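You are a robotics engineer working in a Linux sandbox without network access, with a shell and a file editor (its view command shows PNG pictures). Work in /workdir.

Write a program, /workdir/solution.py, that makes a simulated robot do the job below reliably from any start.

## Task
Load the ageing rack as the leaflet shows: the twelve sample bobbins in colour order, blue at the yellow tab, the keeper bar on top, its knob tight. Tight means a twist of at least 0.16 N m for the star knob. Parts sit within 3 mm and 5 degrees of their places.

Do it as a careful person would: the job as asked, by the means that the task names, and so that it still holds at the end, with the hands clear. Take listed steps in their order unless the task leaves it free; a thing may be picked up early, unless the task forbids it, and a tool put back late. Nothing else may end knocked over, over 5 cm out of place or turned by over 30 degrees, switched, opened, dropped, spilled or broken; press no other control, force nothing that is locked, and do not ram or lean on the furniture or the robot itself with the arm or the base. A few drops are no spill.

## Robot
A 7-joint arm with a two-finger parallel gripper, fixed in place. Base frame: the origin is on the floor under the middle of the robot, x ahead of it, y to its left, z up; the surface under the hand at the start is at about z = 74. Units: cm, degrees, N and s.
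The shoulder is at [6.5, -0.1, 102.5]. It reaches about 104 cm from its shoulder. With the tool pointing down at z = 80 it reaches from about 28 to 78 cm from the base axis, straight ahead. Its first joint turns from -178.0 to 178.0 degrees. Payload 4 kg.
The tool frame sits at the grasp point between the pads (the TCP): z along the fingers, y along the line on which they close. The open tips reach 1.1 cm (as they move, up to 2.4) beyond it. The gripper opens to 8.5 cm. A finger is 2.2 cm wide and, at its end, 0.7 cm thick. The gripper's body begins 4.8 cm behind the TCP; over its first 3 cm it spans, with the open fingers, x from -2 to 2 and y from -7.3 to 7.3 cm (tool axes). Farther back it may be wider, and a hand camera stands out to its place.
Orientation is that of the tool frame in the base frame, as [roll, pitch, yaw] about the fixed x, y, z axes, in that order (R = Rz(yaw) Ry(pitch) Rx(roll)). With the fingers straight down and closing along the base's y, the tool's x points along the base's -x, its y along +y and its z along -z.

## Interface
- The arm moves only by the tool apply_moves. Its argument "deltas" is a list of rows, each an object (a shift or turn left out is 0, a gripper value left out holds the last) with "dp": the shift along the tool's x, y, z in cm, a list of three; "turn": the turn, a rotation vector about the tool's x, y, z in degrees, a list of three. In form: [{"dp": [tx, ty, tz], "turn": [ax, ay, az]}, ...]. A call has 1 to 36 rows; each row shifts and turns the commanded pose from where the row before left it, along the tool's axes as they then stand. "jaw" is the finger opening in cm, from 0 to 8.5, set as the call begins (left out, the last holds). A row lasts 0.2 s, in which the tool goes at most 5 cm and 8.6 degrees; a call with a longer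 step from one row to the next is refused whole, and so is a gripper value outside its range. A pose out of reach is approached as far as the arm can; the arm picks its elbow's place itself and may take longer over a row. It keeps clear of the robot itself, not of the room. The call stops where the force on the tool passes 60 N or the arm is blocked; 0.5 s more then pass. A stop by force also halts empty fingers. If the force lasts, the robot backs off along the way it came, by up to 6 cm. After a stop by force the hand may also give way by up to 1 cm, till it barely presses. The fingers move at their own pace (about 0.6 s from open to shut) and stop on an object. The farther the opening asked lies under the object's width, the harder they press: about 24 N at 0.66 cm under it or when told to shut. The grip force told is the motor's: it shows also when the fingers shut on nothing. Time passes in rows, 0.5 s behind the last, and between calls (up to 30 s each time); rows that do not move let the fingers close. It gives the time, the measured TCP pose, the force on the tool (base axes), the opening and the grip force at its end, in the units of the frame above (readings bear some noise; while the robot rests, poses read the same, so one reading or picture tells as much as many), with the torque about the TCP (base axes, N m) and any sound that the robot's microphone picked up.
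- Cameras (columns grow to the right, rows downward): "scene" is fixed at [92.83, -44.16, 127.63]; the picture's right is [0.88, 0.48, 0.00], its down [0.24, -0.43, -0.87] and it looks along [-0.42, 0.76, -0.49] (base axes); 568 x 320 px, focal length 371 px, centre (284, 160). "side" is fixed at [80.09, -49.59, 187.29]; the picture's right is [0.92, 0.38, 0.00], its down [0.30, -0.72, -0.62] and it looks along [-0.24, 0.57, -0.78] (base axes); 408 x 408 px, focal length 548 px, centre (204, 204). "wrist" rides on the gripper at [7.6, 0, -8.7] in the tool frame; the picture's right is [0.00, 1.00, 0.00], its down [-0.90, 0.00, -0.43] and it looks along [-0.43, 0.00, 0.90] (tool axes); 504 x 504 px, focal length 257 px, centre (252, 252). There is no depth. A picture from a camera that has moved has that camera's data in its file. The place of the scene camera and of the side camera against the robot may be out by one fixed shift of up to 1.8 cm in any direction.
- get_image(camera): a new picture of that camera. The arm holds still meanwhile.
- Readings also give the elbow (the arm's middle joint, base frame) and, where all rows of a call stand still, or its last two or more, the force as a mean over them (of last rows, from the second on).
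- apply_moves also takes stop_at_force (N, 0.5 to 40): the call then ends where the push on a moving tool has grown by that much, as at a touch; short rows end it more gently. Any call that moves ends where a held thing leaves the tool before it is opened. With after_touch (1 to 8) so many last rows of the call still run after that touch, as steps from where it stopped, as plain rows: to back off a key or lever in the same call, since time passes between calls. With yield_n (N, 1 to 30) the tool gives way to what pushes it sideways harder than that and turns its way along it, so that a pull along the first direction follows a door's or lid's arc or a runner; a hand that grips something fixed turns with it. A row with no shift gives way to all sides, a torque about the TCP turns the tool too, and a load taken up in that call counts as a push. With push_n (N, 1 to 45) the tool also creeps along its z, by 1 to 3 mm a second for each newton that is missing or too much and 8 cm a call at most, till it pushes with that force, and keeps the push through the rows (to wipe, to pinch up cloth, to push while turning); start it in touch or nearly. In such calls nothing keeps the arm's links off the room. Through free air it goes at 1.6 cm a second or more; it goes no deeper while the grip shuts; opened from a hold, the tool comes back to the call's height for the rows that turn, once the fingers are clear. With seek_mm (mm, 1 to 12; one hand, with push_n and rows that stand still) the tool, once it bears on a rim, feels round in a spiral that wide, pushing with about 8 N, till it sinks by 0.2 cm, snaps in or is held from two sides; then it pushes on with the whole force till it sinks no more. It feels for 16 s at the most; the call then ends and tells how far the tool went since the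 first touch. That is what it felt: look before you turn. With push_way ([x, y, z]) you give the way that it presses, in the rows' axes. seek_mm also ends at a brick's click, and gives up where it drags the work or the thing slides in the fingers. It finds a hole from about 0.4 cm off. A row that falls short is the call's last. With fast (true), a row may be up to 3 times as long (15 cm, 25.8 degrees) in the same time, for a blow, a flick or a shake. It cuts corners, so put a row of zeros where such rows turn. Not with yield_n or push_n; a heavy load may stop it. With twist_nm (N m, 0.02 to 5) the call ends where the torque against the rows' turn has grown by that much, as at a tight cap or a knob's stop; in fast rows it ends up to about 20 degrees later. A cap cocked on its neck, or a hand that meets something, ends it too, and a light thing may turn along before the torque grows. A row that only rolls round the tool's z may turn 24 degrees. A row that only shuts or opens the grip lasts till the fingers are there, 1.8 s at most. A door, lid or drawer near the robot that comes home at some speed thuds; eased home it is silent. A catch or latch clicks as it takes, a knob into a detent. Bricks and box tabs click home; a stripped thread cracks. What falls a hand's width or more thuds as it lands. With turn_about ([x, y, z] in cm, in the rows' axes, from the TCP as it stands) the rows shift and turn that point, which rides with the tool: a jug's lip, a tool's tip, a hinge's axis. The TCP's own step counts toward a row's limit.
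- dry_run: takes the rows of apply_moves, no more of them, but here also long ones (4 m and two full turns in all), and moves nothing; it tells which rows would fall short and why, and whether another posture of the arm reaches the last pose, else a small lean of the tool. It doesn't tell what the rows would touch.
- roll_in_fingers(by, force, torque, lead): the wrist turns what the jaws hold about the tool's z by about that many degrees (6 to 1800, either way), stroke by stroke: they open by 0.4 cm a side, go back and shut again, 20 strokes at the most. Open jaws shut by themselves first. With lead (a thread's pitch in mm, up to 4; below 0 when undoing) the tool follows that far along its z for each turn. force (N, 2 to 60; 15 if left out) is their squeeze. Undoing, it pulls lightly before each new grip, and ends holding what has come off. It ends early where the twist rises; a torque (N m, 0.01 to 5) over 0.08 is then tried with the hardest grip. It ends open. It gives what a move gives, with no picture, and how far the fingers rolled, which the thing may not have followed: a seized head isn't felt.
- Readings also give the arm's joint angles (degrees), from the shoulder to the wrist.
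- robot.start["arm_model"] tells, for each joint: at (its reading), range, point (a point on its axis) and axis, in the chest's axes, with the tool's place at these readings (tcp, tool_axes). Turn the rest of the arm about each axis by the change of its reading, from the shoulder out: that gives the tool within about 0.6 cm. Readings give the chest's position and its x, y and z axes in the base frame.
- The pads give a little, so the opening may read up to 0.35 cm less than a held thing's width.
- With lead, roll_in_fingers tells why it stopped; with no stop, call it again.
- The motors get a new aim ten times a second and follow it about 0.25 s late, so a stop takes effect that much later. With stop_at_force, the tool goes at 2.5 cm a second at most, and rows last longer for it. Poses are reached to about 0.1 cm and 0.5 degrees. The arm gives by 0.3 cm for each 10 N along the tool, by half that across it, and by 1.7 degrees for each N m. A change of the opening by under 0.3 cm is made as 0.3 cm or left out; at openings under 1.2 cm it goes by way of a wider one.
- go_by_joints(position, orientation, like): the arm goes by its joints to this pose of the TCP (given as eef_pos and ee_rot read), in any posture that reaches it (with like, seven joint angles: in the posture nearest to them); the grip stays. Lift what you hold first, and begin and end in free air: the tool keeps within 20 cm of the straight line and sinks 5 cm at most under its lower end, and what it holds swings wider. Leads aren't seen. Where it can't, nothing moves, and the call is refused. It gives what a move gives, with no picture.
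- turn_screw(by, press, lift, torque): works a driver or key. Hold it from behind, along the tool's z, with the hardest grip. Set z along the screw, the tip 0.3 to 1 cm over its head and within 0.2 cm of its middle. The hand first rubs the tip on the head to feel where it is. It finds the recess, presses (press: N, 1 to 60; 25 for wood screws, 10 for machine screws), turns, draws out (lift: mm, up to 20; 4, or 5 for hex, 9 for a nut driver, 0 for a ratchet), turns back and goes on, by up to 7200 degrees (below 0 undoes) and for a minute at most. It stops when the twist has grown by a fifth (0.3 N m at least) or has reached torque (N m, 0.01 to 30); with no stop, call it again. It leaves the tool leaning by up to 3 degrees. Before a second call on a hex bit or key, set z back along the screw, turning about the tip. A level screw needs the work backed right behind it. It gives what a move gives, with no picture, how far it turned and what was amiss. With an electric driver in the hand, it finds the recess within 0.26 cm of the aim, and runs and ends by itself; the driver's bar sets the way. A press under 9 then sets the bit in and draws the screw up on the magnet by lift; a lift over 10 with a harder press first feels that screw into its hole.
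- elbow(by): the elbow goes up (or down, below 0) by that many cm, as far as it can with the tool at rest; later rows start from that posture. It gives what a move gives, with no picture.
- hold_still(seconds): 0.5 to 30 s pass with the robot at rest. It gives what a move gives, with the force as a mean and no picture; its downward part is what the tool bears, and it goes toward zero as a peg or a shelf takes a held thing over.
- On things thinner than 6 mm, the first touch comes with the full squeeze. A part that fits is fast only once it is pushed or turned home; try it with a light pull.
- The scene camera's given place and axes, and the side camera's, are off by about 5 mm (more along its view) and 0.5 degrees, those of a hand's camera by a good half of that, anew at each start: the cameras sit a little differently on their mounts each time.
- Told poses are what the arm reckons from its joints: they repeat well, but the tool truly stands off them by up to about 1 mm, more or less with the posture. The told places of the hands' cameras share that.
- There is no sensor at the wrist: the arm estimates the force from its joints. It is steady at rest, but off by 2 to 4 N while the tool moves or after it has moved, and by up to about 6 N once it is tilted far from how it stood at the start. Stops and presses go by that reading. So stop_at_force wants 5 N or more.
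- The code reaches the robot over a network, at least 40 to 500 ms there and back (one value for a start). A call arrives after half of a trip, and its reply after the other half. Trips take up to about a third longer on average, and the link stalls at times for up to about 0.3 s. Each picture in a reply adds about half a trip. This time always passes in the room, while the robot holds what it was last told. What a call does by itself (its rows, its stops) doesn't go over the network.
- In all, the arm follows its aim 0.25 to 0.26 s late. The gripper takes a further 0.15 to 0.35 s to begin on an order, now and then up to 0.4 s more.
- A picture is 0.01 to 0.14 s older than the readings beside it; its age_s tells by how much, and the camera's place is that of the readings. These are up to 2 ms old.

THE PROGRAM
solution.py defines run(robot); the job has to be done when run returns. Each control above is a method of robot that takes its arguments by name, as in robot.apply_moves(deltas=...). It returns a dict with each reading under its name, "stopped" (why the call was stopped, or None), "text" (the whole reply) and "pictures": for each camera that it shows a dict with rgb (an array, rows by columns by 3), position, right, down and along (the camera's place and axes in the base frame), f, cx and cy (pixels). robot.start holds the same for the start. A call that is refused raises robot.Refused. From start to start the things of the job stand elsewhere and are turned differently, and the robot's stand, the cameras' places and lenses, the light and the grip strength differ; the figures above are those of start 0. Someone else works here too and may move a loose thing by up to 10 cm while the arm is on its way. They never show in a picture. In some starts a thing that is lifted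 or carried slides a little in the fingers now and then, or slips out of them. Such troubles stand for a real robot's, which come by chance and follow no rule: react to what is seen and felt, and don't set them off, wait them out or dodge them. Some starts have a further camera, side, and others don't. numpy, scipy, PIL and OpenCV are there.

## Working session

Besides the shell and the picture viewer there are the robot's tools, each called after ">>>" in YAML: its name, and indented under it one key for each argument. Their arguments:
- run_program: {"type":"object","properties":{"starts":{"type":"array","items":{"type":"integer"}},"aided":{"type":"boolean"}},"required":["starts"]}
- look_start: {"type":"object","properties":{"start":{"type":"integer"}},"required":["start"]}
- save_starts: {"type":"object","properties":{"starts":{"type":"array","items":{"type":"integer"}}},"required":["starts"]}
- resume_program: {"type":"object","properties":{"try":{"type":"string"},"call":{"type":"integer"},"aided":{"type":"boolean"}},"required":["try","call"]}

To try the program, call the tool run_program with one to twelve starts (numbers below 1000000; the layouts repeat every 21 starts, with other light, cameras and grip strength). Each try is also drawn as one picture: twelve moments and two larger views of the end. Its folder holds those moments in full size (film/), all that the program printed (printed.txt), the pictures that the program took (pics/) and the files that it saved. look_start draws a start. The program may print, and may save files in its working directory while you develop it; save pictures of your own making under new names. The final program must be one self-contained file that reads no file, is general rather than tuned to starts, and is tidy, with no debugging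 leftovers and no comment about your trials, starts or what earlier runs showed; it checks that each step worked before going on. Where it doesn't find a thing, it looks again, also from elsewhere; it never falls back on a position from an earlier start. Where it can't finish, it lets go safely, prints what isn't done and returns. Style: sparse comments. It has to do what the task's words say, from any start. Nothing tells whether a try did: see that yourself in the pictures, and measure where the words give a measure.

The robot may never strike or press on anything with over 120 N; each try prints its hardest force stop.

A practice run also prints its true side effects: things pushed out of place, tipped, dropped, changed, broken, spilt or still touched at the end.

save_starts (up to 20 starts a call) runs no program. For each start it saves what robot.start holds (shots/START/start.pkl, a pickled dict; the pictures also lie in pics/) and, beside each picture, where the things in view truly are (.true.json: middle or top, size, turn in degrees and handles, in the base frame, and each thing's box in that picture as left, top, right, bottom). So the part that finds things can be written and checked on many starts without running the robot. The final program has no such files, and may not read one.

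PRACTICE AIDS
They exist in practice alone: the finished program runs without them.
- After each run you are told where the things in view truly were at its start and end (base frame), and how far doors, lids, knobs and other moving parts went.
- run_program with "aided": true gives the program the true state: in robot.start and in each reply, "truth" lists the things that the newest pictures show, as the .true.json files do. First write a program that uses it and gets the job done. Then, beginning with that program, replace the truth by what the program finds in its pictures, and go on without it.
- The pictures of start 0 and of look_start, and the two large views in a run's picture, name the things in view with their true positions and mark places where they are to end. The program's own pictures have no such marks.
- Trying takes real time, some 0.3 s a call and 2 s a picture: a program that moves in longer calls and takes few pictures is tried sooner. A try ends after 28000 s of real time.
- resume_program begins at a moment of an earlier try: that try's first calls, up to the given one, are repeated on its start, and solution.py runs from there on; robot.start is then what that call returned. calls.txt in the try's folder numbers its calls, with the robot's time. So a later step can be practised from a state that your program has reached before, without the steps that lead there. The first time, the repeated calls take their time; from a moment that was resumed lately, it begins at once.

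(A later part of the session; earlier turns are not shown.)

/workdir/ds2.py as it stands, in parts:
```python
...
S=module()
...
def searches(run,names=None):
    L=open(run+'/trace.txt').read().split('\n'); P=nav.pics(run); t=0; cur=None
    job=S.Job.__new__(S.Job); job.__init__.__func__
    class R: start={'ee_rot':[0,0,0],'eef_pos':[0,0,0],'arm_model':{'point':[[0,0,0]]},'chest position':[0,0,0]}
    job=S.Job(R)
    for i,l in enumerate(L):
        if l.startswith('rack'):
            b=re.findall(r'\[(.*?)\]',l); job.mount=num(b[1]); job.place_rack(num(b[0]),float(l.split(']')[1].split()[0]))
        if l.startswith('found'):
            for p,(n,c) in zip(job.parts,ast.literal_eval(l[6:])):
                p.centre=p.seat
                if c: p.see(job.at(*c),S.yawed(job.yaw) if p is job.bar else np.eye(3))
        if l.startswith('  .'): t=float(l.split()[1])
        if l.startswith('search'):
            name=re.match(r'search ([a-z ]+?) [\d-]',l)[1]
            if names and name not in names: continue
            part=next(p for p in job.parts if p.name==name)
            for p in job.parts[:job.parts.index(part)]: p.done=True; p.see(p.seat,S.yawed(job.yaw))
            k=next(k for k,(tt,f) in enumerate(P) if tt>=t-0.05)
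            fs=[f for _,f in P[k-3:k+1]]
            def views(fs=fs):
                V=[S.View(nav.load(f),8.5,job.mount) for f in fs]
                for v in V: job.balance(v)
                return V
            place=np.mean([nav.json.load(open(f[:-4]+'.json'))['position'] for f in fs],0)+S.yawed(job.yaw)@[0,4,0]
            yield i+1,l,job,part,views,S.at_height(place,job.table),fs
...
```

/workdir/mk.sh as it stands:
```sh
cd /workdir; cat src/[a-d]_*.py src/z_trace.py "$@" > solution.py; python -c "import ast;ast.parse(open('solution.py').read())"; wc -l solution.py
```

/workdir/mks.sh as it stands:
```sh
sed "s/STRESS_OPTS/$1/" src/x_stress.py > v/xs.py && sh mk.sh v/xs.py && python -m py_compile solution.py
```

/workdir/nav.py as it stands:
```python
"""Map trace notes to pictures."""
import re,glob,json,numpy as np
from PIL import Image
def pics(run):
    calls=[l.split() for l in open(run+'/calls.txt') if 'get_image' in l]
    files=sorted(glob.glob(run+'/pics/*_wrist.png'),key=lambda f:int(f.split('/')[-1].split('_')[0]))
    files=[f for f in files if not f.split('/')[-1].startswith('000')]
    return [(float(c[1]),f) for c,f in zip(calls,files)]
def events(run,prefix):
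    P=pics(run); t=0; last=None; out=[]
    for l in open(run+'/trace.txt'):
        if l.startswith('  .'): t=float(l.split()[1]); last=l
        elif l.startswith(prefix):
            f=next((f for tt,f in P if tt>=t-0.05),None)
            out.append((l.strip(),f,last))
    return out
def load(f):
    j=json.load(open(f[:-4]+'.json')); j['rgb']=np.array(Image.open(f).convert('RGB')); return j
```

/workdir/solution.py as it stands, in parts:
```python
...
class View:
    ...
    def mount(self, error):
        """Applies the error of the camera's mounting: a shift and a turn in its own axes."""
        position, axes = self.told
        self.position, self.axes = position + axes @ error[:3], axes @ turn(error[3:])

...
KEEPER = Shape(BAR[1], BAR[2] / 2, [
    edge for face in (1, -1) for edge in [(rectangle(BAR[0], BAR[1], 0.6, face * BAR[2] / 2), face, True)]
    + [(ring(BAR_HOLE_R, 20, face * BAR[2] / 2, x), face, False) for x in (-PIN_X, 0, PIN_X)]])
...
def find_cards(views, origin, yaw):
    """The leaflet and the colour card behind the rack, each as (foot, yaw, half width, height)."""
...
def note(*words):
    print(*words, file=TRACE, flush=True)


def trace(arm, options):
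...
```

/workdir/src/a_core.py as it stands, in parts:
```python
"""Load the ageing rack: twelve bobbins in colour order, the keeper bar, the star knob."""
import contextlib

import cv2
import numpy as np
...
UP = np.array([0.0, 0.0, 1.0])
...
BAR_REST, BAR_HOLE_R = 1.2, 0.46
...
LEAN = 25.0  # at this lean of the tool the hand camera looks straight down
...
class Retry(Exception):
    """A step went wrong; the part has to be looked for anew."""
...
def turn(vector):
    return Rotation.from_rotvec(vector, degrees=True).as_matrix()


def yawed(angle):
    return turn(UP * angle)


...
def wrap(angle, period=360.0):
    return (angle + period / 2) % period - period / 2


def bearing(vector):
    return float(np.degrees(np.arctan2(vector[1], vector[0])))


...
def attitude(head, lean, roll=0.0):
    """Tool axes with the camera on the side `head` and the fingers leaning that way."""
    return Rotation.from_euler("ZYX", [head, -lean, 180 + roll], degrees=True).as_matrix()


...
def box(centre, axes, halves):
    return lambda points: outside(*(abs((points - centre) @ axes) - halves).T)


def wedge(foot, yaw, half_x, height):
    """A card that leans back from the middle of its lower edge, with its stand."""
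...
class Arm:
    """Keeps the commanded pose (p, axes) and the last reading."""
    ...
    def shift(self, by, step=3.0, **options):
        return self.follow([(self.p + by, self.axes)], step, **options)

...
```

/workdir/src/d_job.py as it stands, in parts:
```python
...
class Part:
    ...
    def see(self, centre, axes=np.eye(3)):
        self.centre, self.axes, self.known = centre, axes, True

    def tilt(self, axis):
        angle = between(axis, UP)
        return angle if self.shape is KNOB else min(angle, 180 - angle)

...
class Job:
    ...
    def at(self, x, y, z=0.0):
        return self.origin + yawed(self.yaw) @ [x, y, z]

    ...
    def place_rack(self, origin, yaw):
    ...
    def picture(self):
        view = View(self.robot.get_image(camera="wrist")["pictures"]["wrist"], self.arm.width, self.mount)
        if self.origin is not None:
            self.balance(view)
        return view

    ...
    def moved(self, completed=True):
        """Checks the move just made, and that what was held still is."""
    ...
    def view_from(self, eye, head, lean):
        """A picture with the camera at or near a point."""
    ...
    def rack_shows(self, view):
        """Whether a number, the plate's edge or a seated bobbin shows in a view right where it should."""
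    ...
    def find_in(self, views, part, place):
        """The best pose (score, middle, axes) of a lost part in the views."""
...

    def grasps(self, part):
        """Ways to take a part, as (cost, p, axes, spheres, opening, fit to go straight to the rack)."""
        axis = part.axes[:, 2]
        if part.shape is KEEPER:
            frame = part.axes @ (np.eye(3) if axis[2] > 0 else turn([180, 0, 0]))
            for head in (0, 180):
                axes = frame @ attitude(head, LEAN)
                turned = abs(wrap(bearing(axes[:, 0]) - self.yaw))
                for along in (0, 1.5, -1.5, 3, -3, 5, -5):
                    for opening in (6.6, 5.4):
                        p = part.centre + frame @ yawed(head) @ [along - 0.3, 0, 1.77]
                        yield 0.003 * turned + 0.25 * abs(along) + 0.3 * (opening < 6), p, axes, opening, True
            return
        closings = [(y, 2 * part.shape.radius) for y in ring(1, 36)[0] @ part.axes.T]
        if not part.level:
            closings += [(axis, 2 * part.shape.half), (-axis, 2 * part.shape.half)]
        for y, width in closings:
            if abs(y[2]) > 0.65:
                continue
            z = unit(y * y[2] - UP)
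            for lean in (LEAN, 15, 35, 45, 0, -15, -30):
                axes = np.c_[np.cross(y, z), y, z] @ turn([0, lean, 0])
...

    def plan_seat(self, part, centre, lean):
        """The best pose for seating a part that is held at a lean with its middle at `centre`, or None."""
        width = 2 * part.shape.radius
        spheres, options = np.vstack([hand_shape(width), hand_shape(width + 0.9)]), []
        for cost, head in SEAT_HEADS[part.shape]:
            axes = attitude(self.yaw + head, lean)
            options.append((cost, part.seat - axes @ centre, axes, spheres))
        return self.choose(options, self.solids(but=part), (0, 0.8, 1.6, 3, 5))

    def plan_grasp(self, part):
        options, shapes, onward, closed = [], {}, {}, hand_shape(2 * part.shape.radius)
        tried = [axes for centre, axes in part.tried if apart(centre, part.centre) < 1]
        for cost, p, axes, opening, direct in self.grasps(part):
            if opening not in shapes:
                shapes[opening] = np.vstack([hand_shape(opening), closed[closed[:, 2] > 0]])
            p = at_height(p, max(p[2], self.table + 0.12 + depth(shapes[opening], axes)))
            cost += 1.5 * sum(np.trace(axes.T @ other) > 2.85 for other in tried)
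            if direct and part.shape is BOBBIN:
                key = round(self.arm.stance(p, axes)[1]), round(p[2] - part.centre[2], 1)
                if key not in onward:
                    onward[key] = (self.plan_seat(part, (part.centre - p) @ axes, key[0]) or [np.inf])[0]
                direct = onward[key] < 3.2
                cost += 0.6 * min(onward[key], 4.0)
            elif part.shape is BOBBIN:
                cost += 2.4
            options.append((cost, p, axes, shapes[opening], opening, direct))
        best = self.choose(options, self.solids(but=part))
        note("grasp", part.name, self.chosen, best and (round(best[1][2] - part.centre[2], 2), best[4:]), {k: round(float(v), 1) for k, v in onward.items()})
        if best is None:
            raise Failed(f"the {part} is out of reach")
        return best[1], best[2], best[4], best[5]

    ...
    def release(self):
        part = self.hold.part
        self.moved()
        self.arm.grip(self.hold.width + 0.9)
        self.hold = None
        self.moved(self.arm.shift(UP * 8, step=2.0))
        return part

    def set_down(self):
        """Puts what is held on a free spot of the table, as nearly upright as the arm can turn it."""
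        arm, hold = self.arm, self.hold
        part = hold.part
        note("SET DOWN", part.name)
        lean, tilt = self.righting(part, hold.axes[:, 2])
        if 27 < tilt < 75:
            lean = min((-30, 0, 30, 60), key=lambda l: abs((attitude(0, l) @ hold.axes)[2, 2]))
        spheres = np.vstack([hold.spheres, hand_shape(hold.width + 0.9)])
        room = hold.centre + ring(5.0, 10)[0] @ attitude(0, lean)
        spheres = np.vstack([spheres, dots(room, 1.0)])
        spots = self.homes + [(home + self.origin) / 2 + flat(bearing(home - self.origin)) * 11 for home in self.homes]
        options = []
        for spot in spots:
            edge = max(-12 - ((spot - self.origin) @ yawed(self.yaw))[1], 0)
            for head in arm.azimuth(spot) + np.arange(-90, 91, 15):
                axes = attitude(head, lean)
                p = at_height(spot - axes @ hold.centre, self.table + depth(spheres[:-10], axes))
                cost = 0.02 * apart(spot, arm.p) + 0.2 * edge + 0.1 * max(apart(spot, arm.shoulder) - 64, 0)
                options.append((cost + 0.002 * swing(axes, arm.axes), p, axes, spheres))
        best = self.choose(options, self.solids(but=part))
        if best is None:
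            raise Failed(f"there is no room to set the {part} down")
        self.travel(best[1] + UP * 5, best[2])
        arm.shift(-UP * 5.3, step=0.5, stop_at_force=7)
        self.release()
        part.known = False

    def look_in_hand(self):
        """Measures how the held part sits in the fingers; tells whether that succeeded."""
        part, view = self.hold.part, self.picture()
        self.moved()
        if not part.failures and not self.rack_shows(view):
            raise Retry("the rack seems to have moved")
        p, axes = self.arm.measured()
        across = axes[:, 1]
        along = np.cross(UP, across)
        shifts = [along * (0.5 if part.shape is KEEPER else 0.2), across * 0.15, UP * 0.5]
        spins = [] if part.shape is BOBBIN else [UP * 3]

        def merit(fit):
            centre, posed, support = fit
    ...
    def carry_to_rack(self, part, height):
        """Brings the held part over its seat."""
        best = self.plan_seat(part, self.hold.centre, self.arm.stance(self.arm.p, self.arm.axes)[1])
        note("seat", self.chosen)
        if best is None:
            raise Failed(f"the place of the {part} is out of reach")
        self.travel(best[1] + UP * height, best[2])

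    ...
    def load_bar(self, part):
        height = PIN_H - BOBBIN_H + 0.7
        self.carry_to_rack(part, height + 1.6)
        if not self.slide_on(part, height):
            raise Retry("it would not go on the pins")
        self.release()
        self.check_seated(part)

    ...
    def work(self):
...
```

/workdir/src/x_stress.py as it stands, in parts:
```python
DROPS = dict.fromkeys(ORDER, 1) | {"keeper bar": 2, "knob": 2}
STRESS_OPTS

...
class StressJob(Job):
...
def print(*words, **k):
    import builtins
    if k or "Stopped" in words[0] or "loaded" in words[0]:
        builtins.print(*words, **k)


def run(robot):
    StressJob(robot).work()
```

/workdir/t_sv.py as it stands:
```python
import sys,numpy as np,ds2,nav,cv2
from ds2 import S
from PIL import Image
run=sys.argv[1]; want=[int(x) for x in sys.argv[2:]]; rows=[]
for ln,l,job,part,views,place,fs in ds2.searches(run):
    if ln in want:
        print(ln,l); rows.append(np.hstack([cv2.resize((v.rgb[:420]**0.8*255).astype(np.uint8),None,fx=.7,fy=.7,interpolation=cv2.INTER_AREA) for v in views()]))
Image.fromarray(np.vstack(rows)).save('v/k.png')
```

```bash
cd /workdir && python - <<'E'
s=open('src/d_job.py').read()
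def rep(a,b,cnt=1):
    global s
    assert s.count(a)>=1,a
    s=s.replace(a,b) if cnt==0 else s.replace(a,b,cnt)
a=s.index('    def grasps'); b=s.index('    def plan_seat')
s=s[:a]+'''    def bar_grasps(self, bar):
        """Ways to take the bar by its edges, as (cost, p, axes, opening, fit to go straight to the rack)."""
        frame = bar.axes @ (np.eye(3) if bar.axes[2, 2] > 0 else turn([180, 0, 0]))
        rolled = np.degrees(np.arctan2(frame[2, 1], frame[2, 2]))
        for slant in (0,) if bar.level else rolled * np.arange(0, 1.1, 0.25):
            deeper = 1.3 * np.sin(np.radians(abs(slant)))
            for head, along, opening in itertools.product((0, 180), (0, 1.5, -1.5, 3, -3, 5, -5), (6.6, 5.4)):
                basis = frame @ turn([-slant, 0, 0]) @ yawed(head)
                cost = 0.003 * abs(wrap(bearing(basis[:, 0]) - self.yaw)) + 0.25 * abs(along) + 0.05 * abs(slant)
                yield (cost + 0.3 * (opening < 6), bar.centre + basis @ [along - 0.3, 0, 1.77 - deeper],
                       basis @ attitude(0, LEAN), opening, abs(slant) < 10)

    def round_grasps(self, part):
        """The same for a bobbin or the knob, taken across its round or by its ends."""
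        axis = part.axes[:, 2]
'''+s[s.index('        closings = [(y, 2'):]
rep("in self.grasps(part):","in (self.bar_grasps if part.shape is KEEPER else self.round_grasps)(part):")
open('src/d_job.py','w').write(s)
s=open('src/a_core.py').read()
rep("import contextlib\n","import contextlib\nimport itertools\n")
open('src/a_core.py','w').write(s)
E
cat > mkr.py <<'E'
"""python mkr.py RUN N_DONE 'opts': harness that resumes with the first N parts done."""
import sys,re,ast,os
run,n=sys.argv[1],int(sys.argv[2]); opts=sys.argv[3] if len(sys.argv)>3 else 'DROPS = {}'
L=open(run+'/trace.txt').read().split('\n')
l=[l for l in L if l.startswith('rack')][1]; b=[[float(x) for x in t.split()] for t in re.findall(r'\[(.*?)\]',l)]
found=ast.literal_eval(next(l for l in L if l.startswith('found'))[6:])
src=open('src/x_stress.py').read().replace('STRESS_OPTS',opts).replace('StressJob(robot).work()','ResumeJob(robot).work()')
src+=f'''

class ResumeJob(StressJob):
    def survey(self):
        self.mount = np.array({b[1]})
        self.place_rack(np.array({b[0]}), {float(l.split(']')[1].split()[0])})
        for k, (part, (_, c)) in enumerate(zip(self.parts, {found})):
            part.see(self.at(*c), yawed(self.yaw))
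            if k < 12: self.homes.append(part.centre)
            if k == 12:
                self.fixtures += [box(part.centre + part.axes @ [x, 0, -1.6], part.axes, halves) for x, halves in
                                  ((-7.5, [0.9, 3.3, 2.0]), (0, [7.5, 0.9, BAR_REST]), (7.5, [0.9, 3.3, 2.0]))]
            if k < {n}: part.see(part.seat, yawed(self.yaw)); part.done = True
            if k == {n}: part.known, part.failures, part.centre = False, 1, self.arm.p
        self.arm.shift(UP * 12, jaw=8.5)
        wide = [v for x in np.arange(-42, 43, 14) for v in self.view_from(self.at(x, -8, 39), self.yaw + 90, 30)]
        self.fixtures += [wedge(*card) for card in find_cards(wide, self.origin, self.yaw)]
        note("rack", self.origin.round(2), round(self.yaw, 2), self.mount.round(2), 99)
        note("rack", self.origin.round(2), round(self.yaw, 2), self.mount.round(2), 99)
        note("found", {found})
'''
open('v/xs.py','w').write(src); os.system('sh mk.sh v/xs.py && python -m py_compile solution.py')
E
cat > callat.py <<'E'
"""Call number of the last move at or before a trace line."""
import sys
run=sys.argv[1]; L=open(run+'/trace.txt').read().split('\n'); C=[l.split() for l in open(run+'/calls.txt')]
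for ln in sys.argv[2:]:
    t=float(next(l for l in L[int(ln)-1::-1] if l.startswith('  .')).split()[1])
    print(ln,t,[c[:3] for c in C if len(c)>2 and c[1].replace('.','').isdigit() and abs(float(c[1])-t)<0.11])
E
head -3 runs/016_start2/calls.txt | cut -c1-150; python callat.py runs/016_start2 966; python mkr.py runs/016_start2 12 'DROPS = {"keeper bar": 3, "knob": 3}'
python - <<'E'
import ds2,numpy as np
from ds2 import S
import pickle,glob
st=pickle.load(open(glob.glob('/workdir/shots/2/start.pkl')[0],'rb'))
for ln,l,job,part,views,place,fs in ds2.searches('runs/016_start2',['keeper bar']):
    if ln==984:
        class R: start=st
        job.arm=S.Arm(R); S.note=print; part.known=False
        sc,c,ax=job.find_in(views(),part,place); part.see(c,ax)
        print(job.plan_grasp(part)[2:])
E
```

```text
1 1.0 s apply_moves
2 7.5 s go_by_joints
3 7.7 s get_image
966 1074.1 [['669', '1074.1', 's']]
1652 solution.pyTraceback (most recent call last):
  File "/workdir/ds2.py", line 27, in searches
    k=next(k for k,(tt,f) in enumerate(P) if tt>=t-0.05)
StopIteration

The above exception was the direct cause of the following exception:

Traceback (most recent call last):
  File "<stdin>", line 5, in <module>
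RuntimeError: generator raised StopIteration
```

```bash
cd /workdir && python - <<'E'
s=open('nav.py').read()
s=s.replace("glob.glob(run+'/pics/*_wrist.png')","glob.glob(run+'/pics/*.png')").replace("for c,f in zip(calls,files)]","for c,f in zip(calls,files) if 'wrist' in f]")
open('nav.py','w').write(s)
E
python - <<'E'
import ds2,numpy as np
from ds2 import S
import pickle,glob
st=pickle.load(open(glob.glob('/workdir/shots/2/start.pkl')[0],'rb'))
for ln,l,job,part,views,place,fs in ds2.searches('runs/016_start2',['keeper bar']):
    if ln==984:
        class R: start=st
        job.arm=S.Arm(R); S.note=print; part.known=False
        sc,c,ax=job.find_in(views(),part,place); part.see(c,ax)
        print(job.plan_grasp(part)[2:])
E
```

```text
search keeper bar 1.51 [49.4 41.  80.3] [0.42 0.41 0.81]
  -> [0.03 0.84 5.2 ] 36.2
grasp keeper bar ((2.51, 0.23), array([-41.,  25., -10.])) (np.float64(1.16), (6.6, np.False_)) {}
(6.6, np.False_)
```

>>> resume_program:
  try: "016_start2"
  call: 669
  aided: true

```text
start 2: the program crashed; ended at 1074 s after 0 calls; force stops 0; side effects: none; picture: runs/017_start2/film.png
truly, at the start (base frame, cm): blue sample bobbin middle [69.5, 17.3, 75.8], turned -117.0 degrees; orange sample bobbin middle [35.5, 66.1, 75.8], turned -57.0 degrees; green sample bobbin middle [78.7, 21.5, 75.8], turned -52.0 degrees; brown sample bobbin middle [17.9, 67.4, 75.8], turned -160.0 degrees; grey sample bobbin middle [65.9, 2.5, 75.8], turned 129.0 degrees; white sample bobbin middle [19.1, 53.0, 75.8], turned 3.0 degrees; red sample bobbin middle [25.9, 69.1, 75.8], turned 46.0 degrees; black sample bobbin middle [75.9, 11.9, 75.8], turned -173.0 degrees; yellow sample bobbin middle [73.0, 26.6, 75.8],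 turned 105.0 degrees; purple sample bobbin middle [29.2, 59.8, 75.8], turned -62.0 degrees; pink sample bobbin middle [59.0, 14.7, 75.8], turned -22.0 degrees; teal sample bobbin middle [11.6, 58.0, 75.8], turned 63.0 degrees; keeper bar middle [35.9, 30.8, 75.6], turned -44.0 degrees; star knob middle [54.6, 7.1, 75.0], turned 19.0 degrees; ageing rack middle [48.1, 41.0, 77.2], turned -45.0 degrees
truly, at the end (base frame, cm): blue sample bobbin middle [41.5, 52.8, 77.0], turned 111.0 degrees; orange sample bobbin middle [45.4, 48.8, 77.0], turned 6.0 degrees; green sample bobbin middle [49.4, 44.9, 77.0], turned -108.0 degrees; brown sample bobbin middle [53.3, 40.9, 77.0], turned -61.0 degrees; grey sample bobbin middle [57.3, 36.9, 77.0], turned 48.0 degrees; white sample bobbin middle [61.3, 33.0, 77.0], turned -29.0 degrees; red sample bobbin middle [36.4, 47.7, 77.0], turned 60.0 degrees; black sample bobbin middle [40.3, 43.7, 77.0], turned -155.0 degrees; yellow sample bobbin middle [44.3, 39.8, 77.0], turned 31.0 degrees; purple sample bobbin middle [48.3, 35.8, 77.0], turned 0.0 degrees; pink sample bobbin middle [52.2, 31.9, 77.0], turned -16.0 degrees; teal sample bobbin middle [56.2, 27.9, 77.0], turned 128.0 degrees; keeper bar middle [49.4, 40.9, 80.4], turned -45.0 degrees; star knob middle [54.6, 7.1, 75.0], turned 19.0 degrees; ageing rack middle [48.1, 41.0, 77.2], turned -45.0 degrees; leaflet middle [57.4, 70.9, 87.3], turned -45.0 degrees
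Traceback (most recent call last):
  File "solution.py", line 1632, in run
    ResumeJob(robot).work()
    ~~~~~~~~~^^^^^^^
  File "solution.py", line 1607, in __init__
    self.arm.rng = np.random.default_rng(int(abs(np.asarray(robot.start["pictures"]["wrist"]["rgb"], float).sum())))
                                                            ~~~~~~~~~~~~~~~~~~~~~~~^^^^^^^^^
KeyError: 'wrist'
```

```bash
cd /workdir && python - <<'E'
s=open('src/x_stress.py').read()
s=s.replace('int(abs(np.asarray(robot.start["pictures"]["wrist"]["rgb"], float).sum()))','SEED + int(1000 * abs(sum(robot.start["joint angles"])))').replace("STRESS_OPTS","SEED = 0\nSTRESS_OPTS")
open('src/x_stress.py','w').write(s)
E
python mkr.py runs/016_start2 12 'DROPS = {"keeper bar": 3, "knob": 3}'
```

```text
1653 solution.py
```

>>> resume_program:
  try: "016_start2"
  call: 669
  aided: true

```text
start 2: the program ran to its end; ended at 1533 s after 199 calls; force stops 0; side effects: ar knob on the floor; picture: runs/018_start2/film.png
truly, at the start (base frame, cm): blue sample bobbin middle [69.5, 17.3, 75.8], turned -117.0 degrees; orange sample bobbin middle [35.5, 66.1, 75.8], turned -57.0 degrees; green sample bobbin middle [78.7, 21.5, 75.8], turned -52.0 degrees; brown sample bobbin middle [17.9, 67.4, 75.8], turned -160.0 degrees; grey sample bobbin middle [65.9, 2.5, 75.8], turned 129.0 degrees; white sample bobbin middle [19.1, 53.0, 75.8], turned 3.0 degrees; red sample bobbin middle [25.9, 69.1, 75.8], turned 46.0 degrees; black sample bobbin middle [75.9, 11.9, 75.8], turned -173.0 degrees; yellow sample bobbin middle [73.0, 26.6, 75.8], turned 105.0 degrees; purple sample bobbin middle [29.2, 59.8, 75.8], turned -62.0 degrees; pink sample bobbin middle [59.0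, 14.7, 75.8], turned -22.0 degrees; teal sample bobbin middle [11.6, 58.0, 75.8], turned 63.0 degrees; keeper bar middle [35.9, 30.8, 75.6], turned -44.0 degrees; star knob middle [54.6, 7.1, 75.0], turned 19.0 degrees; ageing rack middle [48.1, 41.0, 77.2], turned -45.0 degrees
truly, at the end (base frame, cm): blue sample bobbin middle [41.6, 54.1, 77.0], turned 109.0 degrees; orange sample bobbin middle [45.4, 50.0, 77.0], turned 5.0 degrees; green sample bobbin middle [49.3, 45.9, 77.0], turned -110.0 degrees; brown sample bobbin middle [53.1, 41.9, 77.0], turned -63.0 degrees; grey sample bobbin middle [56.9, 37.8, 77.0], turned 46.0 degrees; white sample bobbin middle [60.8, 33.7, 77.0], turned -31.0 degrees; red sample bobbin middle [36.3, 49.2, 77.0], turned 61.0 degrees; black sample bobbin middle [40.2, 45.1, 77.0], turned -156.0 degrees; yellow sample bobbin middle [44.0, 41.0, 77.0], turned 30.0 degrees; purple sample bobbin middle [47.8, 37.0, 77.0], turned 5.0 degrees; pink sample bobbin middle [51.7, 32.9, 77.0], turned -17.0 degrees; teal sample bobbin middle [55.5, 28.8, 77.0], turned 126.0 degrees; keeper bar middle [48.5, 41.4, 79.2], turned -47.0 degrees; star knob middle [144.1, -93.4, 1.9], turned 124.0 degrees; green cord plug middle [1.1, 86.5, 74.4], turned -45.0 degrees
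Stopped: the knob was not found. Not fitted: knob.
```

```bash
cd /workdir && python chk.py runs/018_start2 | cut -c1-170 | head -70
```

```text
== runs/018_start2
17 rack [48.81 40.41 75.08] -45.03 [-0.36  0.25 -0.44  0.32 -0.27 -0.12] 99
36 search keeper bar 1.54 [49.4 41.  80.3] [0.42 0.41 0.81]
37   -> [0.03 0.85 5.19] 36.2
38   truth [0.1 0.8 5.3] 37
39 grasp keeper bar ((2.52, 0.23), ([-41.,  25., -10.])) ((1.16), (6.6, np.False_)) 
45 RETRY keeper bar it has to be set down first
46 SET DOWN keeper bar
50   . 1161.6 [58.44 16.85 88.74] hl [-42. -30.  -0.] ... } heard: thud stopped in row 11: the held thing left the tool; the commanded pose is now the measured one
51 RETRY keeper bar it slipped out of the fingers
69 search keeper bar 1.46 [54.3 21.1 74.9] [-0.21 -0.21  0.96]
70   -> [17.54 -9.78 -0.19] 17.0
71   truth [17.6 -9.8 -0.1] 16
79 seat ((3.44, -0.04), ([-45.,  24.,  -0.]))
83 DROP at [51.5 35.7 88. ] 8 11
86 RETRY keeper bar it slipped out of the fingers
95 INSPECT [-0.2   1.15  0.03] -1.74 9
104 search keeper bar 1.53 [50.  36.8 80.1] [-0.21 -0.2   0.96]
105   -> [ 4.42 -2.31  5.01] 17.0
106   truth [ 4.5 -2.3  5.1] 17
113 seat ((2.68, 0.04), ([-47.,  27.,  -0.]))
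117 DROP at [48.4 41.8 87.2] 4 6
120 RETRY keeper bar it slipped out of the fingers
138 search keeper bar 1.46 [48.5 41.5 79.1] [-0.01 -0.01  1.  ]
139   -> [-0.04 -0.16  4.  ] 0.0
140   truth [ 0.  -0.2  4.1] 0
153 DROP at [52.1 21.5 86.6] 5 14
154   . 1354.4 [50.61 30.09 86.61] hl [22.  0. -0.] er ... } heard: thud
155   . 1355.6 [50.61 30.09 86.61] hl [22.  0. -0.] er ... } heard: thud, thud
156 RETRY knob it slipped out of the fingers
174 search knob 0.48 [41.5 26.9 76.8] [-0.7   0.71 -0.06]
183 search knob 0.51 [39.5 45.  79.2] [-0.84  0.47 -0.27]
192 search knob 0.35 [39.1 46.2 79.6] [-0.94 -0.25 -0.24]
201 search knob 0.76 [59.6 28.2 77.8] [-0.54  0.81  0.21]
210 search knob 0.7 [52.7 64.3 79.6] [ 0.8   0.16 -0.58]
219 search knob 0.61 [79.  38.6 80.5] [-0.68 -0.72 -0.16]
228 search knob 0.97 [77.2 39.8 81.4] [-0.93 -0.33 -0.18]
229   -> [20.9  19.64  6.36] 100.3
238 search knob 0.75 [78.2 39.2 80.8] [-0.71 -0.7  -0.14]
247 search knob 0.38 [ -1.8 100.2  80.6] [-0.35 -0.88 -0.31]
248   truth [163.7 -22.9 -73.2] 90
```

```bash
cd /workdir && f(){ sed -n "$2" runs/$1/trace.txt | sed -E 's/np.float64//g; s/ +/ /g; s/q \[[^]]*\]//' | cut -c1-170; }; f 018_start2 '40,50p;72,85p'; python t_sv.py runs/018_start2 69 104
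```

```text
travel (0.69, 6.75, 5.0, None)
 . 1147.4 [50.31 42.27 89.83] hl [-41. 25. -10.] err [ 0.02 0.01 -0.05] [0.1 0.2 0.1]  F [0.6, 0.0, -1.2] w 6.59 0.1 {'jaw': 6.6}
 . 1148.5 [49.78 41.77 85.43] hl [-41. 25. -10.] err [ 0.02 -0.02 0.05] [0.1 0.3 0.4]  F [1.6, -0.4, -3.0] w 6.59 0.2 {}
 . 1150.7 [49.33 41.36 81.38] hl [-42. 25. -10.] err [ 0.07 -0.03 0.02] [0.1 0.5 0. ]  F [0.1, -0.2, -2.4] w 6.59 0.1 {'stop_at_force': 8}
 . 1152.7 [49.33 41.36 81.38] hl [-42. 25. -10.] err [ 0.03 -0.03 -0.02] [0.3 0.5 0.3]  F [-0.1, -1.2, -2.7] w 4.28 25.9 {'jaw': 0.0}
RETRY keeper bar it has to be set down first
SET DOWN keeper bar
travel (0.15, 7.69, 3.0, None)
 . 1154.5 [49.33 41.36 93.17] hl [-42. 25. -10.] err [ 0.1 -0.04 -0. ] [-0.1 0.4 0.2]  F [0.4, -0.3, -3.9] w 4.28 26.1 {}
 . 1158.8 [58.44 16.85 94.04] hl [-42. -30. -0.] err [ 0.18 0. -0.03] [-0.2 0.3 0.3]  F [0.3, -0.6, -4.0] w 4.28 25.3 {}
 . 1161.6 [58.44 16.85 88.74] hl [-42. -30. -0.] err [ 0.16 0.06 -0.03] [-0.3 0.2 0.3]  F [-0.8, -0.8, -2.3] w 2.09 2.4 {'stop_at_force': 7} heard: thud stopped in row 11
grasp keeper bar ((1.19, 1.98), array([-49., 24., 9.])) ((1.84), (6.6, np.True_)) {}
travel (0.61, 6.71, 5.0, None)
 . 1212.2 [55.11 18.11 85.14] hl [-49. 24. 9.] err [-0.09 0.03 -0. ] [ 0.1 0. -0. ]  F [1.0, 0.5, -1.7] w 6.59 0.1 {'jaw': 6.6}
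 . 1215.4 [55.04 18.14 85.11] hl [-49. 24. 9.] err [0. 0. 0.] [0. 0. 0.]  F [1.3, 0.0, -1.5] w 6.59 0.0 {'elbow': {'by': 25}} out of reach, approached as far as the arm c
 . 1216.4 [55.59 18.58 80.69] hl [-49. 24. 9.] err [-0.05 -0.08 -0.09] [-0. 0. -0.1]  F [-0.3, -0.1, -0.8] w 6.59 0.1 {}
 . 1218.6 [56.06 19.08 76.82] hl [-49. 24. 9.] err [-0.02 -0.1 -0.1 ] [-0.1 0.1 -0.2]  F [-0.2, -1.7, -2.4] w 6.59 0.1 {'stop_at_force': 8}
 . 1220.6 [56.06 19.08 76.82] hl [-49. 24. 9.] err [-0.05 -0.05 0.01] [-0. 0.2 -0.1]  F [-1.5, -1.6, -1.1] w 4.43 25.9 {'jaw': 0.0}
seat ((3.44, -0.04), array([-45., 24., -0.]))
travel (0.45, 3.15, 9.0, None)
 . 1222.8 [56.06 19.08 87.97] hl [-49. 24. 9.] err [ 0.05 -0.01 0.1 ] [-0.2 0. -0.2]  F [0.7, -0.2, -5.9] w 4.43 25.1 {}
 . 1225.1 [51.47 35.73 87.97] hl [-46. 24. -0.] err [ 0.03 -0.12 0. ] [-0.7 0.6 0.6]  F [3.1, -6.2, -3.8] w 4.46 25.9 {}
DROP at [51.5 35.7 88. ] 8 11
 . 1226.4 [50.71 38.51 84.92] hl [-45. 24. -0.] err [-0.04 0.03 -0.05] [0. 0.1 0.2]  F [1.2, -2.0, -2.9] w 5.51 0.0 {'jaw': 5.46}
 . 1227.8 [50.71 38.51 84.92] hl [-45. 24. -0.] err [-0.04 0.01 -0.06] [0. 0.1 0.2]  F [1.2, -2.0, -2.8] w 1.51 0.0 {'jaw': 1.5}Traceback (most recent call last):
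  File "/workdir/ds2.py", line 27, in searches
    k=next(k for k,(tt,f) in enumerate(P) if tt>=t-0.05)
StopIteration

The above exception was the direct cause of the following exception:

Traceback (most recent call last):
  File "/workdir/t_sv.py", line 5, in <module>
    for ln,l,job,part,views,place,fs in ds2.searches(run):
                                        ~~~~~~~~~~~~^^^^^
RuntimeError: generator raised StopIteration
```

View /workdir/v/k.png

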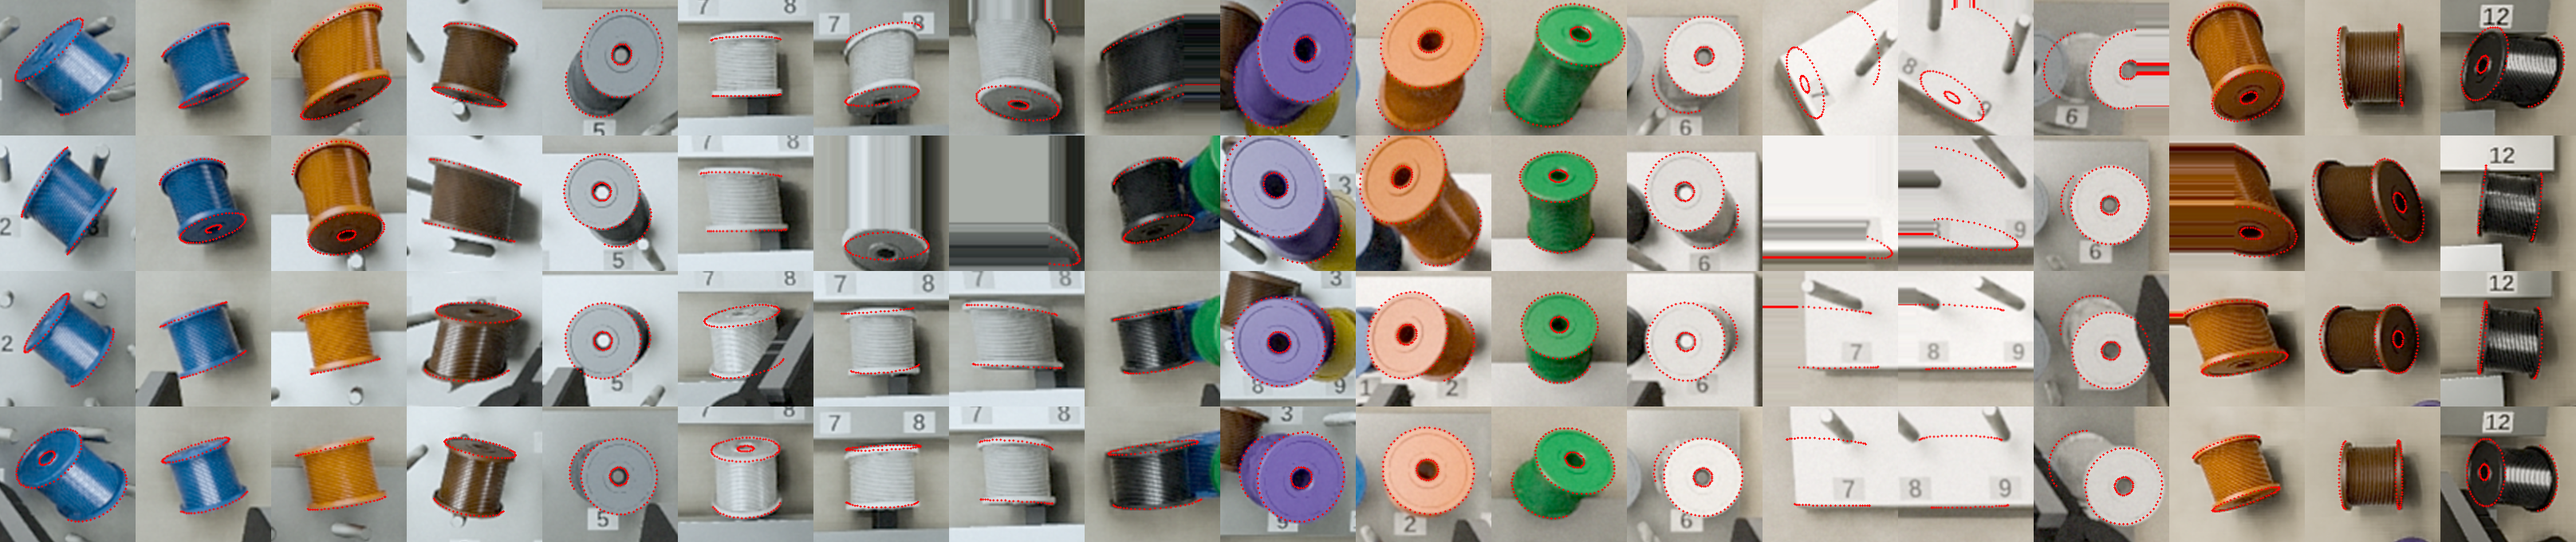

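```bash
cd /workdir && python - <<'E'
s=open('src/d_job.py').read()
def rep(a,b,cnt=1):
    global s
    assert s.count(a)>=1,a
    s=s.replace(a,b) if cnt==0 else s.replace(a,b,cnt)
rep("(0, 1.5, -1.5, 3, -3, 5, -5), (6.6, 5.4))","(0, 0.7, -0.7, 1.4, -1.4), (6.6, 5.4))")
rep("+ 0.25 * abs(along) + 0.05 * abs(slant)","+ along ** 2 + 0.05 * abs(slant)")
rep("        if 27 < tilt < 75:","        if 27 < tilt < 75 and part.shape is not KEEPER:")
rep('''    def look_in_hand(self):
        """Measures how the held part sits in the fingers; tells whether that succeeded."""
        part, view = self.hold.part, self.picture()
        self.moved()
        if not part.failures and not self.rack_shows(view):
''','''    def look_in_hand(self, over_rack=True):
        """Measures how the held part sits in the fingers; tells whether that succeeded."""
        part, view = self.hold.part, self.picture()
        self.moved()
        if over_rack and not part.failures and not self.rack_shows(view):
''')
rep('''        self.carry_to_rack(part, height + 1.6)
''','''        self.moved(self.arm.shift(UP * 5, step=2.0))
        if not self.look_in_hand(over_rack=False) or part.tilt(part.axes[:, 2]) > 12:
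            self.arm.shift(-UP * 5, step=0.5, stop_at_force=7)
            self.release()
            raise Retry("it hangs askew in the fingers")
        self.carry_to_rack(part, height + 1.6)
''')
open('src/d_job.py','w').write(s)
s=open('nav.py').read()
s=s.replace("    return [(float(c[1]),f) for c,f in zip(calls,files)","    calls=calls[len(calls)-len(files):]\n    return [(float(c[1]),f) for c,f in zip(calls,files)")
open('nav.py','w').write(s)
E
head -3 runs/018_start2/calls.txt; tail -2 runs/018_start2/calls.txt; ls runs/018_start2/pics | head -4; grep -c get_image runs/018_start2/calls.txt; ls runs/018_start2/pics/*.png | wc -l
```

```text
1 1.0 s apply_moves
2 7.5 s go_by_joints
3 7.7 s get_image
867 1531.2 s get_image
868 1532.6 s apply_moves
728_wrist.json
728_wrist.png
730_wrist.json
730_wrist.png
334
86
```

```bash
cd /workdir && python - <<'E'
s=open('src/d_job.py').read()
def rep(a,b,cnt=1):
    global s
    assert s.count(a)>=1,a
    s=s.replace(a,b) if cnt==0 else s.replace(a,b,cnt)
rep("def look_in_hand(self, over_rack=True):","def look_in_hand(self):")
rep("if over_rack and not part.failures","if not part.failures")
rep('''        self.moved(self.arm.shift(UP * 5, step=2.0))
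        if not self.look_in_hand(over_rack=False) or part.tilt(part.axes[:, 2]) > 12:
            self.arm.shift(-UP * 5, step=0.5, stop_at_force=7)
            self.release()
            raise Retry("it hangs askew in the fingers")
''','''        if part.failures:
            self.moved(self.arm.shift(UP * 6, step=2.0))
            self.look_in_hand()
''')
open('src/d_job.py','w').write(s)
E
python mkr.py runs/016_start2 12 'SEED = 1; DROPS = {"keeper bar": 3, "knob": 4}'
```

```text
1656 solution.py
```

>>> resume_program:
  try: "016_start2"
  call: 669
  aided: true

```text
start 2: the program ran to its end; ended at 2109 s after 439 calls; force stops 0; side effects: none; picture: runs/019_start2/film.png
truly, at the start (base frame, cm): blue sample bobbin middle [69.5, 17.3, 75.8], turned -117.0 degrees; orange sample bobbin middle [35.5, 66.1, 75.8], turned -57.0 degrees; green sample bobbin middle [78.7, 21.5, 75.8], turned -52.0 degrees; brown sample bobbin middle [17.9, 67.4, 75.8], turned -160.0 degrees; grey sample bobbin middle [65.9, 2.5, 75.8], turned 129.0 degrees; white sample bobbin middle [19.1, 53.0, 75.8], turned 3.0 degrees; red sample bobbin middle [25.9, 69.1, 75.8], turned 46.0 degrees; black sample bobbin middle [75.9, 11.9, 75.8], turned -173.0 degrees; yellow sample bobbin middle [73.0, 26.6, 75.8], turned 105.0 degrees; purple sample bobbin middle [29.2, 59.8, 75.8], turned -62.0 degrees; pink sample bobbin middle [59.0, 14.7, 75.8], turned -22.0 degrees; teal sample bobbin middle [11.6, 58.0, 75.8], turned 63.0 degrees; keeper bar middle [35.9, 30.8, 75.6], turned -44.0 degrees; star knob middle [54.6, 7.1, 75.0], turned 19.0 degrees; ageing rack middle [48.1, 41.0, 77.2], turned -45.0 degrees
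truly, at the end (base frame, cm): blue sample bobbin middle [41.4, 52.8, 77.0], turned 111.0 degrees; orange sample bobbin middle [45.4, 48.8, 77.0], turned 6.0 degrees; green sample bobbin middle [49.4, 44.9, 77.0], turned -108.0 degrees; brown sample bobbin middle [53.3, 40.9, 77.0], turned -61.0 degrees; grey sample bobbin middle [57.3, 36.9, 77.0], turned 48.0 degrees; white sample bobbin middle [61.2, 33.0, 77.0], turned -29.0 degrees; red sample bobbin middle [36.3, 47.7, 77.0], turned 60.0 degrees; black sample bobbin middle [40.3, 43.7, 77.0], turned -155.0 degrees; yellow sample bobbin middle [44.3, 39.7, 77.0], turned 31.0 degrees; purple sample bobbin middle [48.2, 35.8, 77.0], turned 0.0 degrees; pink sample bobbin middle [52.1, 31.8, 77.0], turned -15.0 degrees; teal sample bobbin middle [56.2, 27.9, 77.0], turned 128.0 degrees; keeper bar middle [48.8, 40.3, 79.2], turned -45.0 degrees; star knob middle [48.8, 40.3, 80.6], turned -114.0 degrees; ageing rack middle [48.1, 41.0, 77.2], turned -45.0 degrees; leaflet middle [57.4, 70.9, 87.3], turned -45.0 degrees
The rack is loaded and its knob is tight.
```

```bash
cd /workdir && python chk.py runs/019_start2 | cut -c1-170 | head -90
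```

```text
== runs/019_start2
17 rack [48.81 40.41 75.08] -45.03 [-0.36  0.25 -0.44  0.32 -0.27 -0.12] 99
36 search keeper bar 1.52 [49.4 41.  80.3] [0.42 0.41 0.81]
37   -> [0.03 0.85 5.2 ] 36.2
38   truth [0.1 0.8 5.3] 37
39 grasp keeper bar ((2.51, 0.23), ([-41.,  25., -10.])) ((1.16), (6.6, np.False_)) 
45 RETRY keeper bar it has to be set down first
46 SET DOWN keeper bar
70 search keeper bar 1.51 [59.1 14.7 74.3] [-0.01 -0.01  1.  ]
71   -> [ 25.45 -10.89  -0.83] 0.0
72   truth [ 25.5 -11.   -0.7] 0
86 DROP at [55.7 22.7 87.7] 3 12
89 RETRY keeper bar it slipped out of the fingers
107 search keeper bar 1.53 [52.5 30.7 79. ] [-0. -0.  1.]
108   -> [ 9.51 -4.22  3.96] 0.0
109   truth [ 9.5 -4.3  4.1] 0
116 RETRY keeper bar a finger met something
125 INSPECT [ 0.06  0.05 -0.03] -0.13 6
143 INSPECT [ 0.04  0.06 -0.02] -0.11 6
152 search keeper bar 1.53 [52.6 30.7 79.1] [0. 0. 1.]
153   -> [ 9.5  -4.2   3.97] 0.0
154   truth [ 9.5 -4.3  4.1] 0
163 seat ((5.03, -0.2), ([-45.,  25.,  -0.]))
167 DROP at [50.4 37.2 87.3] 3 6
170 RETRY keeper bar it slipped out of the fingers
188 search keeper bar 1.5 [48.6 37.8 79.9] [-0.29 -0.29  0.91]
189   -> [ 1.63 -2.    4.86] 24.3
190   truth [ 1.6 -2.1  5. ] 24
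191 grasp keeper bar ((3.11, 0.13), ([-45.,  25.,  -0.])) ((1.23), (6.6, np.False_)) 
197 RETRY keeper bar it has to be set down first
198 SET DOWN keeper bar
222 search keeper bar 1.47 [59.2 14.9 74.2] [-0.01 -0.01  1.  ]
223   -> [ 25.4  -10.71  -0.85] 0.0
224   truth [ 25.5 -10.7  -0.7] 0
238 DROP at [49.6 38.  87.8] 9 12
241 RETRY keeper bar it slipped out of the fingers
259 search keeper bar 1.53 [48.4 40.8 80.7] [-0.01 -0.01  1.  ]
260   -> [-0.57 -0.02  5.6 ] 0.0
261   truth [-0.5 -0.1  5.7] 0
292 DROP at [53.8 12.7 86.7] 2 14
293   . 1575.8 [52.28 21.   86.65] hl [ 7.  0. -0.] er ... } heard: thud
295 RETRY knob it slipped out of the fingers
313 search knob 1.9 [52.6 18.2 74.8] [-0.03 -0.04  1.  ]
314   -> [ 18.4  -13.04  -0.25] 0.0
315   truth [ 18.5 -13.1  -0.1] 0
328 DROP at [52.  22.5 86.5] 2 12
331 RETRY knob it slipped out of the fingers
349 search knob 2.11 [46.7 21.7 74.9] [ 0.04  0.03 -1.  ]
350   -> [ 11.76 -14.69  -0.18] 177.1
351   truth [ 11.8 -14.8  -0.1] 180
352 grasp knob ((2.48, 2.48), ([ -5., -30.,   2.])) ((1.61), (5.86, False)) 
358 RETRY knob it has to be set down first
359 SET DOWN knob
383 search knob 1.81 [66.5 20.7 75.7] [-0.04  1.   -0.03]
384   -> [26.47 -1.38  0.66] 91.9
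385   truth [26.4 -1.4  0.8] 90
386 grasp knob ((0.41, 1.08), ([ 85., -29., -14.])) ((1.44), (5.86, False)) 
392 RETRY knob it has to be set down first
393 SET DOWN knob
417 search knob 1.72 [66.2 20.4 74.9] [ 0.05 -0.11  0.99]
418   -> [26.46 -1.8  -0.2 ] 0.0
419   truth [26.5 -1.8 -0.1] 0
432 DROP at [64.5 22.4 86.6] 1 12
433   . 1767.0 [59.3  28.43 86.63] hl [10. -0. -0.] er ... } heard: thud
435 RETRY knob it slipped out of the fingers
453 search knob 1.86 [63.5 23.5 74.9] [ 0.09 -0.02  1.  ]
454   -> [22.34 -1.5  -0.2 ] 0.0
455   truth [22.4 -1.5 -0.1] 0
468 DROP at [48.8 40.4 86.6] 9 11
471 RETRY knob it slipped out of the fingers
489 search knob 1.61 [48.5 41.8 80.8] [0.   0.41 0.91]
490   -> [-1.24  0.77  5.71] 24.1
491   truth [-1.2  0.8  5.9] 23
492 grasp knob ((0.49, 0.78), ([87.,  0., -1.])) ((1.7), (5.86, False)) 
498 RETRY knob it has to be set down first
499 SET DOWN knob
523 search knob 1.78 [66.5 20.9 74.8] [-0.08 -0.01  1.  ]
524   -> [26.27 -1.34 -0.23] 0.0
525   truth [26.3 -1.4 -0.1] 0
541 knob on stud 0.58
556 knob 2323.0 True [-0.04 -0.01 -0.02] 0.83 2.4
```

```bash
cd /workdir && f(){ sed -n "$2" runs/$1/trace.txt | sed -E 's/np.float64//g; s/ +/ /g; s/q \[[^]]*\]//' | cut -c1-170; }; f 019_start2 '110,116p;155,163p;262,280p'
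```

```text
grasp keeper bar ((3.42, 0.23), array([-44., 25., -0.])) ((1.77), (5.4, True)) {}
travel (0.7, 7.71, 5.0, None)
 . 1273.5 [53.34 29.94 89.31] hl [-44. 25. -0.] err [-0.07 0.07 0.04] [0.3 0.2 0.2]  F [1.5, -0.3, -3.3] w 5.44 0.0 {'jaw': 5.4}
 . 1274.8 [53.39 29.88 84.77] hl [-44. 25. -0.] err [ 0.01 0.02 -0.04] [ 0.2 0.2 -0.2]  F [1.4, -1.2, -2.0] w 5.44 0.1 {}
 . 1277.4 [53.31 29.92 80.84] hl [-44. 25. 0.] err [-0.12 0.02 0.58] [ 0.1 0.3 -0. ]  F [-0.8, -1.7, -1.5] w 5.4 0.1 {'stop_at_force': 8} stopped in row 4: the force on t
 . 1278.4 [53.19 29.94 85.42] hl [-44. 25. -0.] err [ 0.09 0.04 -0.01] [0. 0. 0.]  F [-0.6, 0.1, -2.6] w 5.44 0.0 {}
RETRY keeper bar a finger met something
grasp keeper bar ((4.92, 0.23), array([-44., 25., -0.])) ((1.77), (5.4, True)) {}
travel (0.7, 7.72, 5.0, None)
 . 1353.2 [53.34 29.95 89.32] hl [-44. 25. 0.] err [ 0.08 0.07 -0.06] [ 0.1 -0.2 0.1]  F [1.7, -0.3, -2.5] w 5.44 0.0 {'jaw': 5.4}
 . 1354.5 [53.26 29.89 84.88] hl [-44. 25. -0.] err [ 0.1 0.06 -0.04] [ 0.1 -0.5 0.2]  F [0.5, -1.1, -2.5] w 5.44 0.0 {}
 . 1357.1 [53.23 29.88 80.86] hl [-44. 25. -0.] err [ 0.01 -0.04 0.04] [ 0.1 -0.4 0.2]  F [-0.8, -2.2, 0.8] w 5.44 0.0 {'stop_at_force': 8}
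 . 1358.8 [53.23 29.88 80.86] hl [-44. 25. -0.] err [ 0.11 0.03 -0.01] [ 0.3 -0.1 0.2]  F [-0.7, -1.3, -1.3] w 4.39 25.8 {'jaw': 0.0}
 . 1360.0 [53.23 29.88 86.86] hl [-44. 25. -0.] err [ 0.09 0.07 -0.11] [ 0.2 -0.1 0.2]  F [0.8, -2.4, -5.8] w 4.39 25.4 {}
in hand keeper bar [ 0.08 -0.06 0.08] 0.81 free [ 0.08 -0.07 0.03] 0.3 0.82 0.79 0.8
seat ((5.03, -0.2), array([-45., 25., -0.]))
grasp keeper bar ((0.0, 1.4), array([-45., 25., -0.])) ((1.77), (6.6, True)) {}
travel (0.79, 8.53, 5.0, None)
 . 1548.4 [48.18 41.02 90.95] hl [-45. 25. 0.] err [-0. 0.01 -0.08] [-0.2 0.1 -0.1]  F [0.7, -0.4, -1.9] w 6.62 0.0 {'jaw': 6.6}
 . 1549.6 [48.19 41.01 86.53] hl [-45. 25. 0.] err [ 0. 0.05 -0.01] [-0.3 0.1 -0.1]  F [1.1, -1.3, -1.7] w 6.62 0.1 {}
 . 1552.0 [48.15 40.97 82.46] hl [-45. 25. 0.] err [ 0.07 0. -0.03] [ 0. 0.1 -0.2]  F [1.6, 1.2, -2.4] w 6.62 0.1 {'stop_at_force': 8}
 . 1554.0 [48.15 40.97 82.46] hl [-45. 25. 0.] err [ 0.07 0. -0.03] [ 0. 0.1 -0.2]  F [1.9, 1.5, -1.6] w 4.39 25.8 {'jaw': 0.0}
 . 1555.2 [48.15 40.97 88.46] hl [-45. 25. 0.] err [ 0.09 0.01 -0.07] [ 0. 0.3 -0.2]  F [2.3, -0.3, -5.9] w 4.39 26.0 {}
in hand keeper bar [ 0.15 -0.06 -0.09] 0.88 free [ 0.17 -0.05 -0.07] 0.3 0.9 0.83 0.84
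seat ((2.13, 0.1), array([-45., 25., -0.]))
travel (0.45, 2.61, 9.0, None)
 . 1556.8 [48.5 40.64 84.8 ] hl [-45. 25. 0.] err [-0.01 -0.01 0.01] [-0.1 -0.1 -0.3]  F [2.2, -0.3, -4.8] w 4.39 26.1 {}
in hand keeper bar [-0.01 -0.05 -0.06] 0.89 free [-0.06 -0.05 -0.02] 0.2 0.89 0.88 0.87
 . 1558.3 [48.51 40.57 83.22] hl [-45. 25. 0.] err [ 0.09 -0.01 -0.08] [ 0.1 0.1 -0. ]  F [1.4, -0.8, -4.6] w 4.39 25.7 {}
 . 1560.3 [48.51 40.57 80.75] hl [-45. 25. 0.] err [0.07 0.01 0.09] [-0. 0.1 -0.1]  F [0.4, -2.1, -1.3] w 4.39 25.6 {'stop_at_force': 7}
slide on keeper bar -0.08
 . 1561.3 [48.51 40.57 80.75] hl [-45. 25. 0.] err [ 0.06 0. -0.04] [-0. 0.1 -0.1]  F [1.6, -0.8, -1.2] w 5.29 0.1 {'jaw': 5.29}
 . 1562.7 [48.51 40.57 88.75] hl [-45. 25. 0.] err [ 0.02 0.07 -0.02] [ 0. 0.2 -0.1]  F [3.0, 0.3, -2.3] w 5.29 0.1 {}
seated? keeper bar [ 0.03 -0.02 -0.13] 0.94
grasp knob ((0.0, 10.28), array([-20., 0., -0.])) ((1.7), (5.86, True)) {}
```

```bash
cd /workdir && sh mks.sh 'DROPS |= {"white": 2, "grey": 2, "black": 2}'; cat > chk2.sh <<'E'
for d in "$@"; do python chk.py $d | grep -v -E "DROP at|slipped out|has to be set down|SET DOWN|  ->|heard: thud|truth \[.*\] (0|180)$" | cut -c1-140; done
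E
```

```text
1636 solution.py
```

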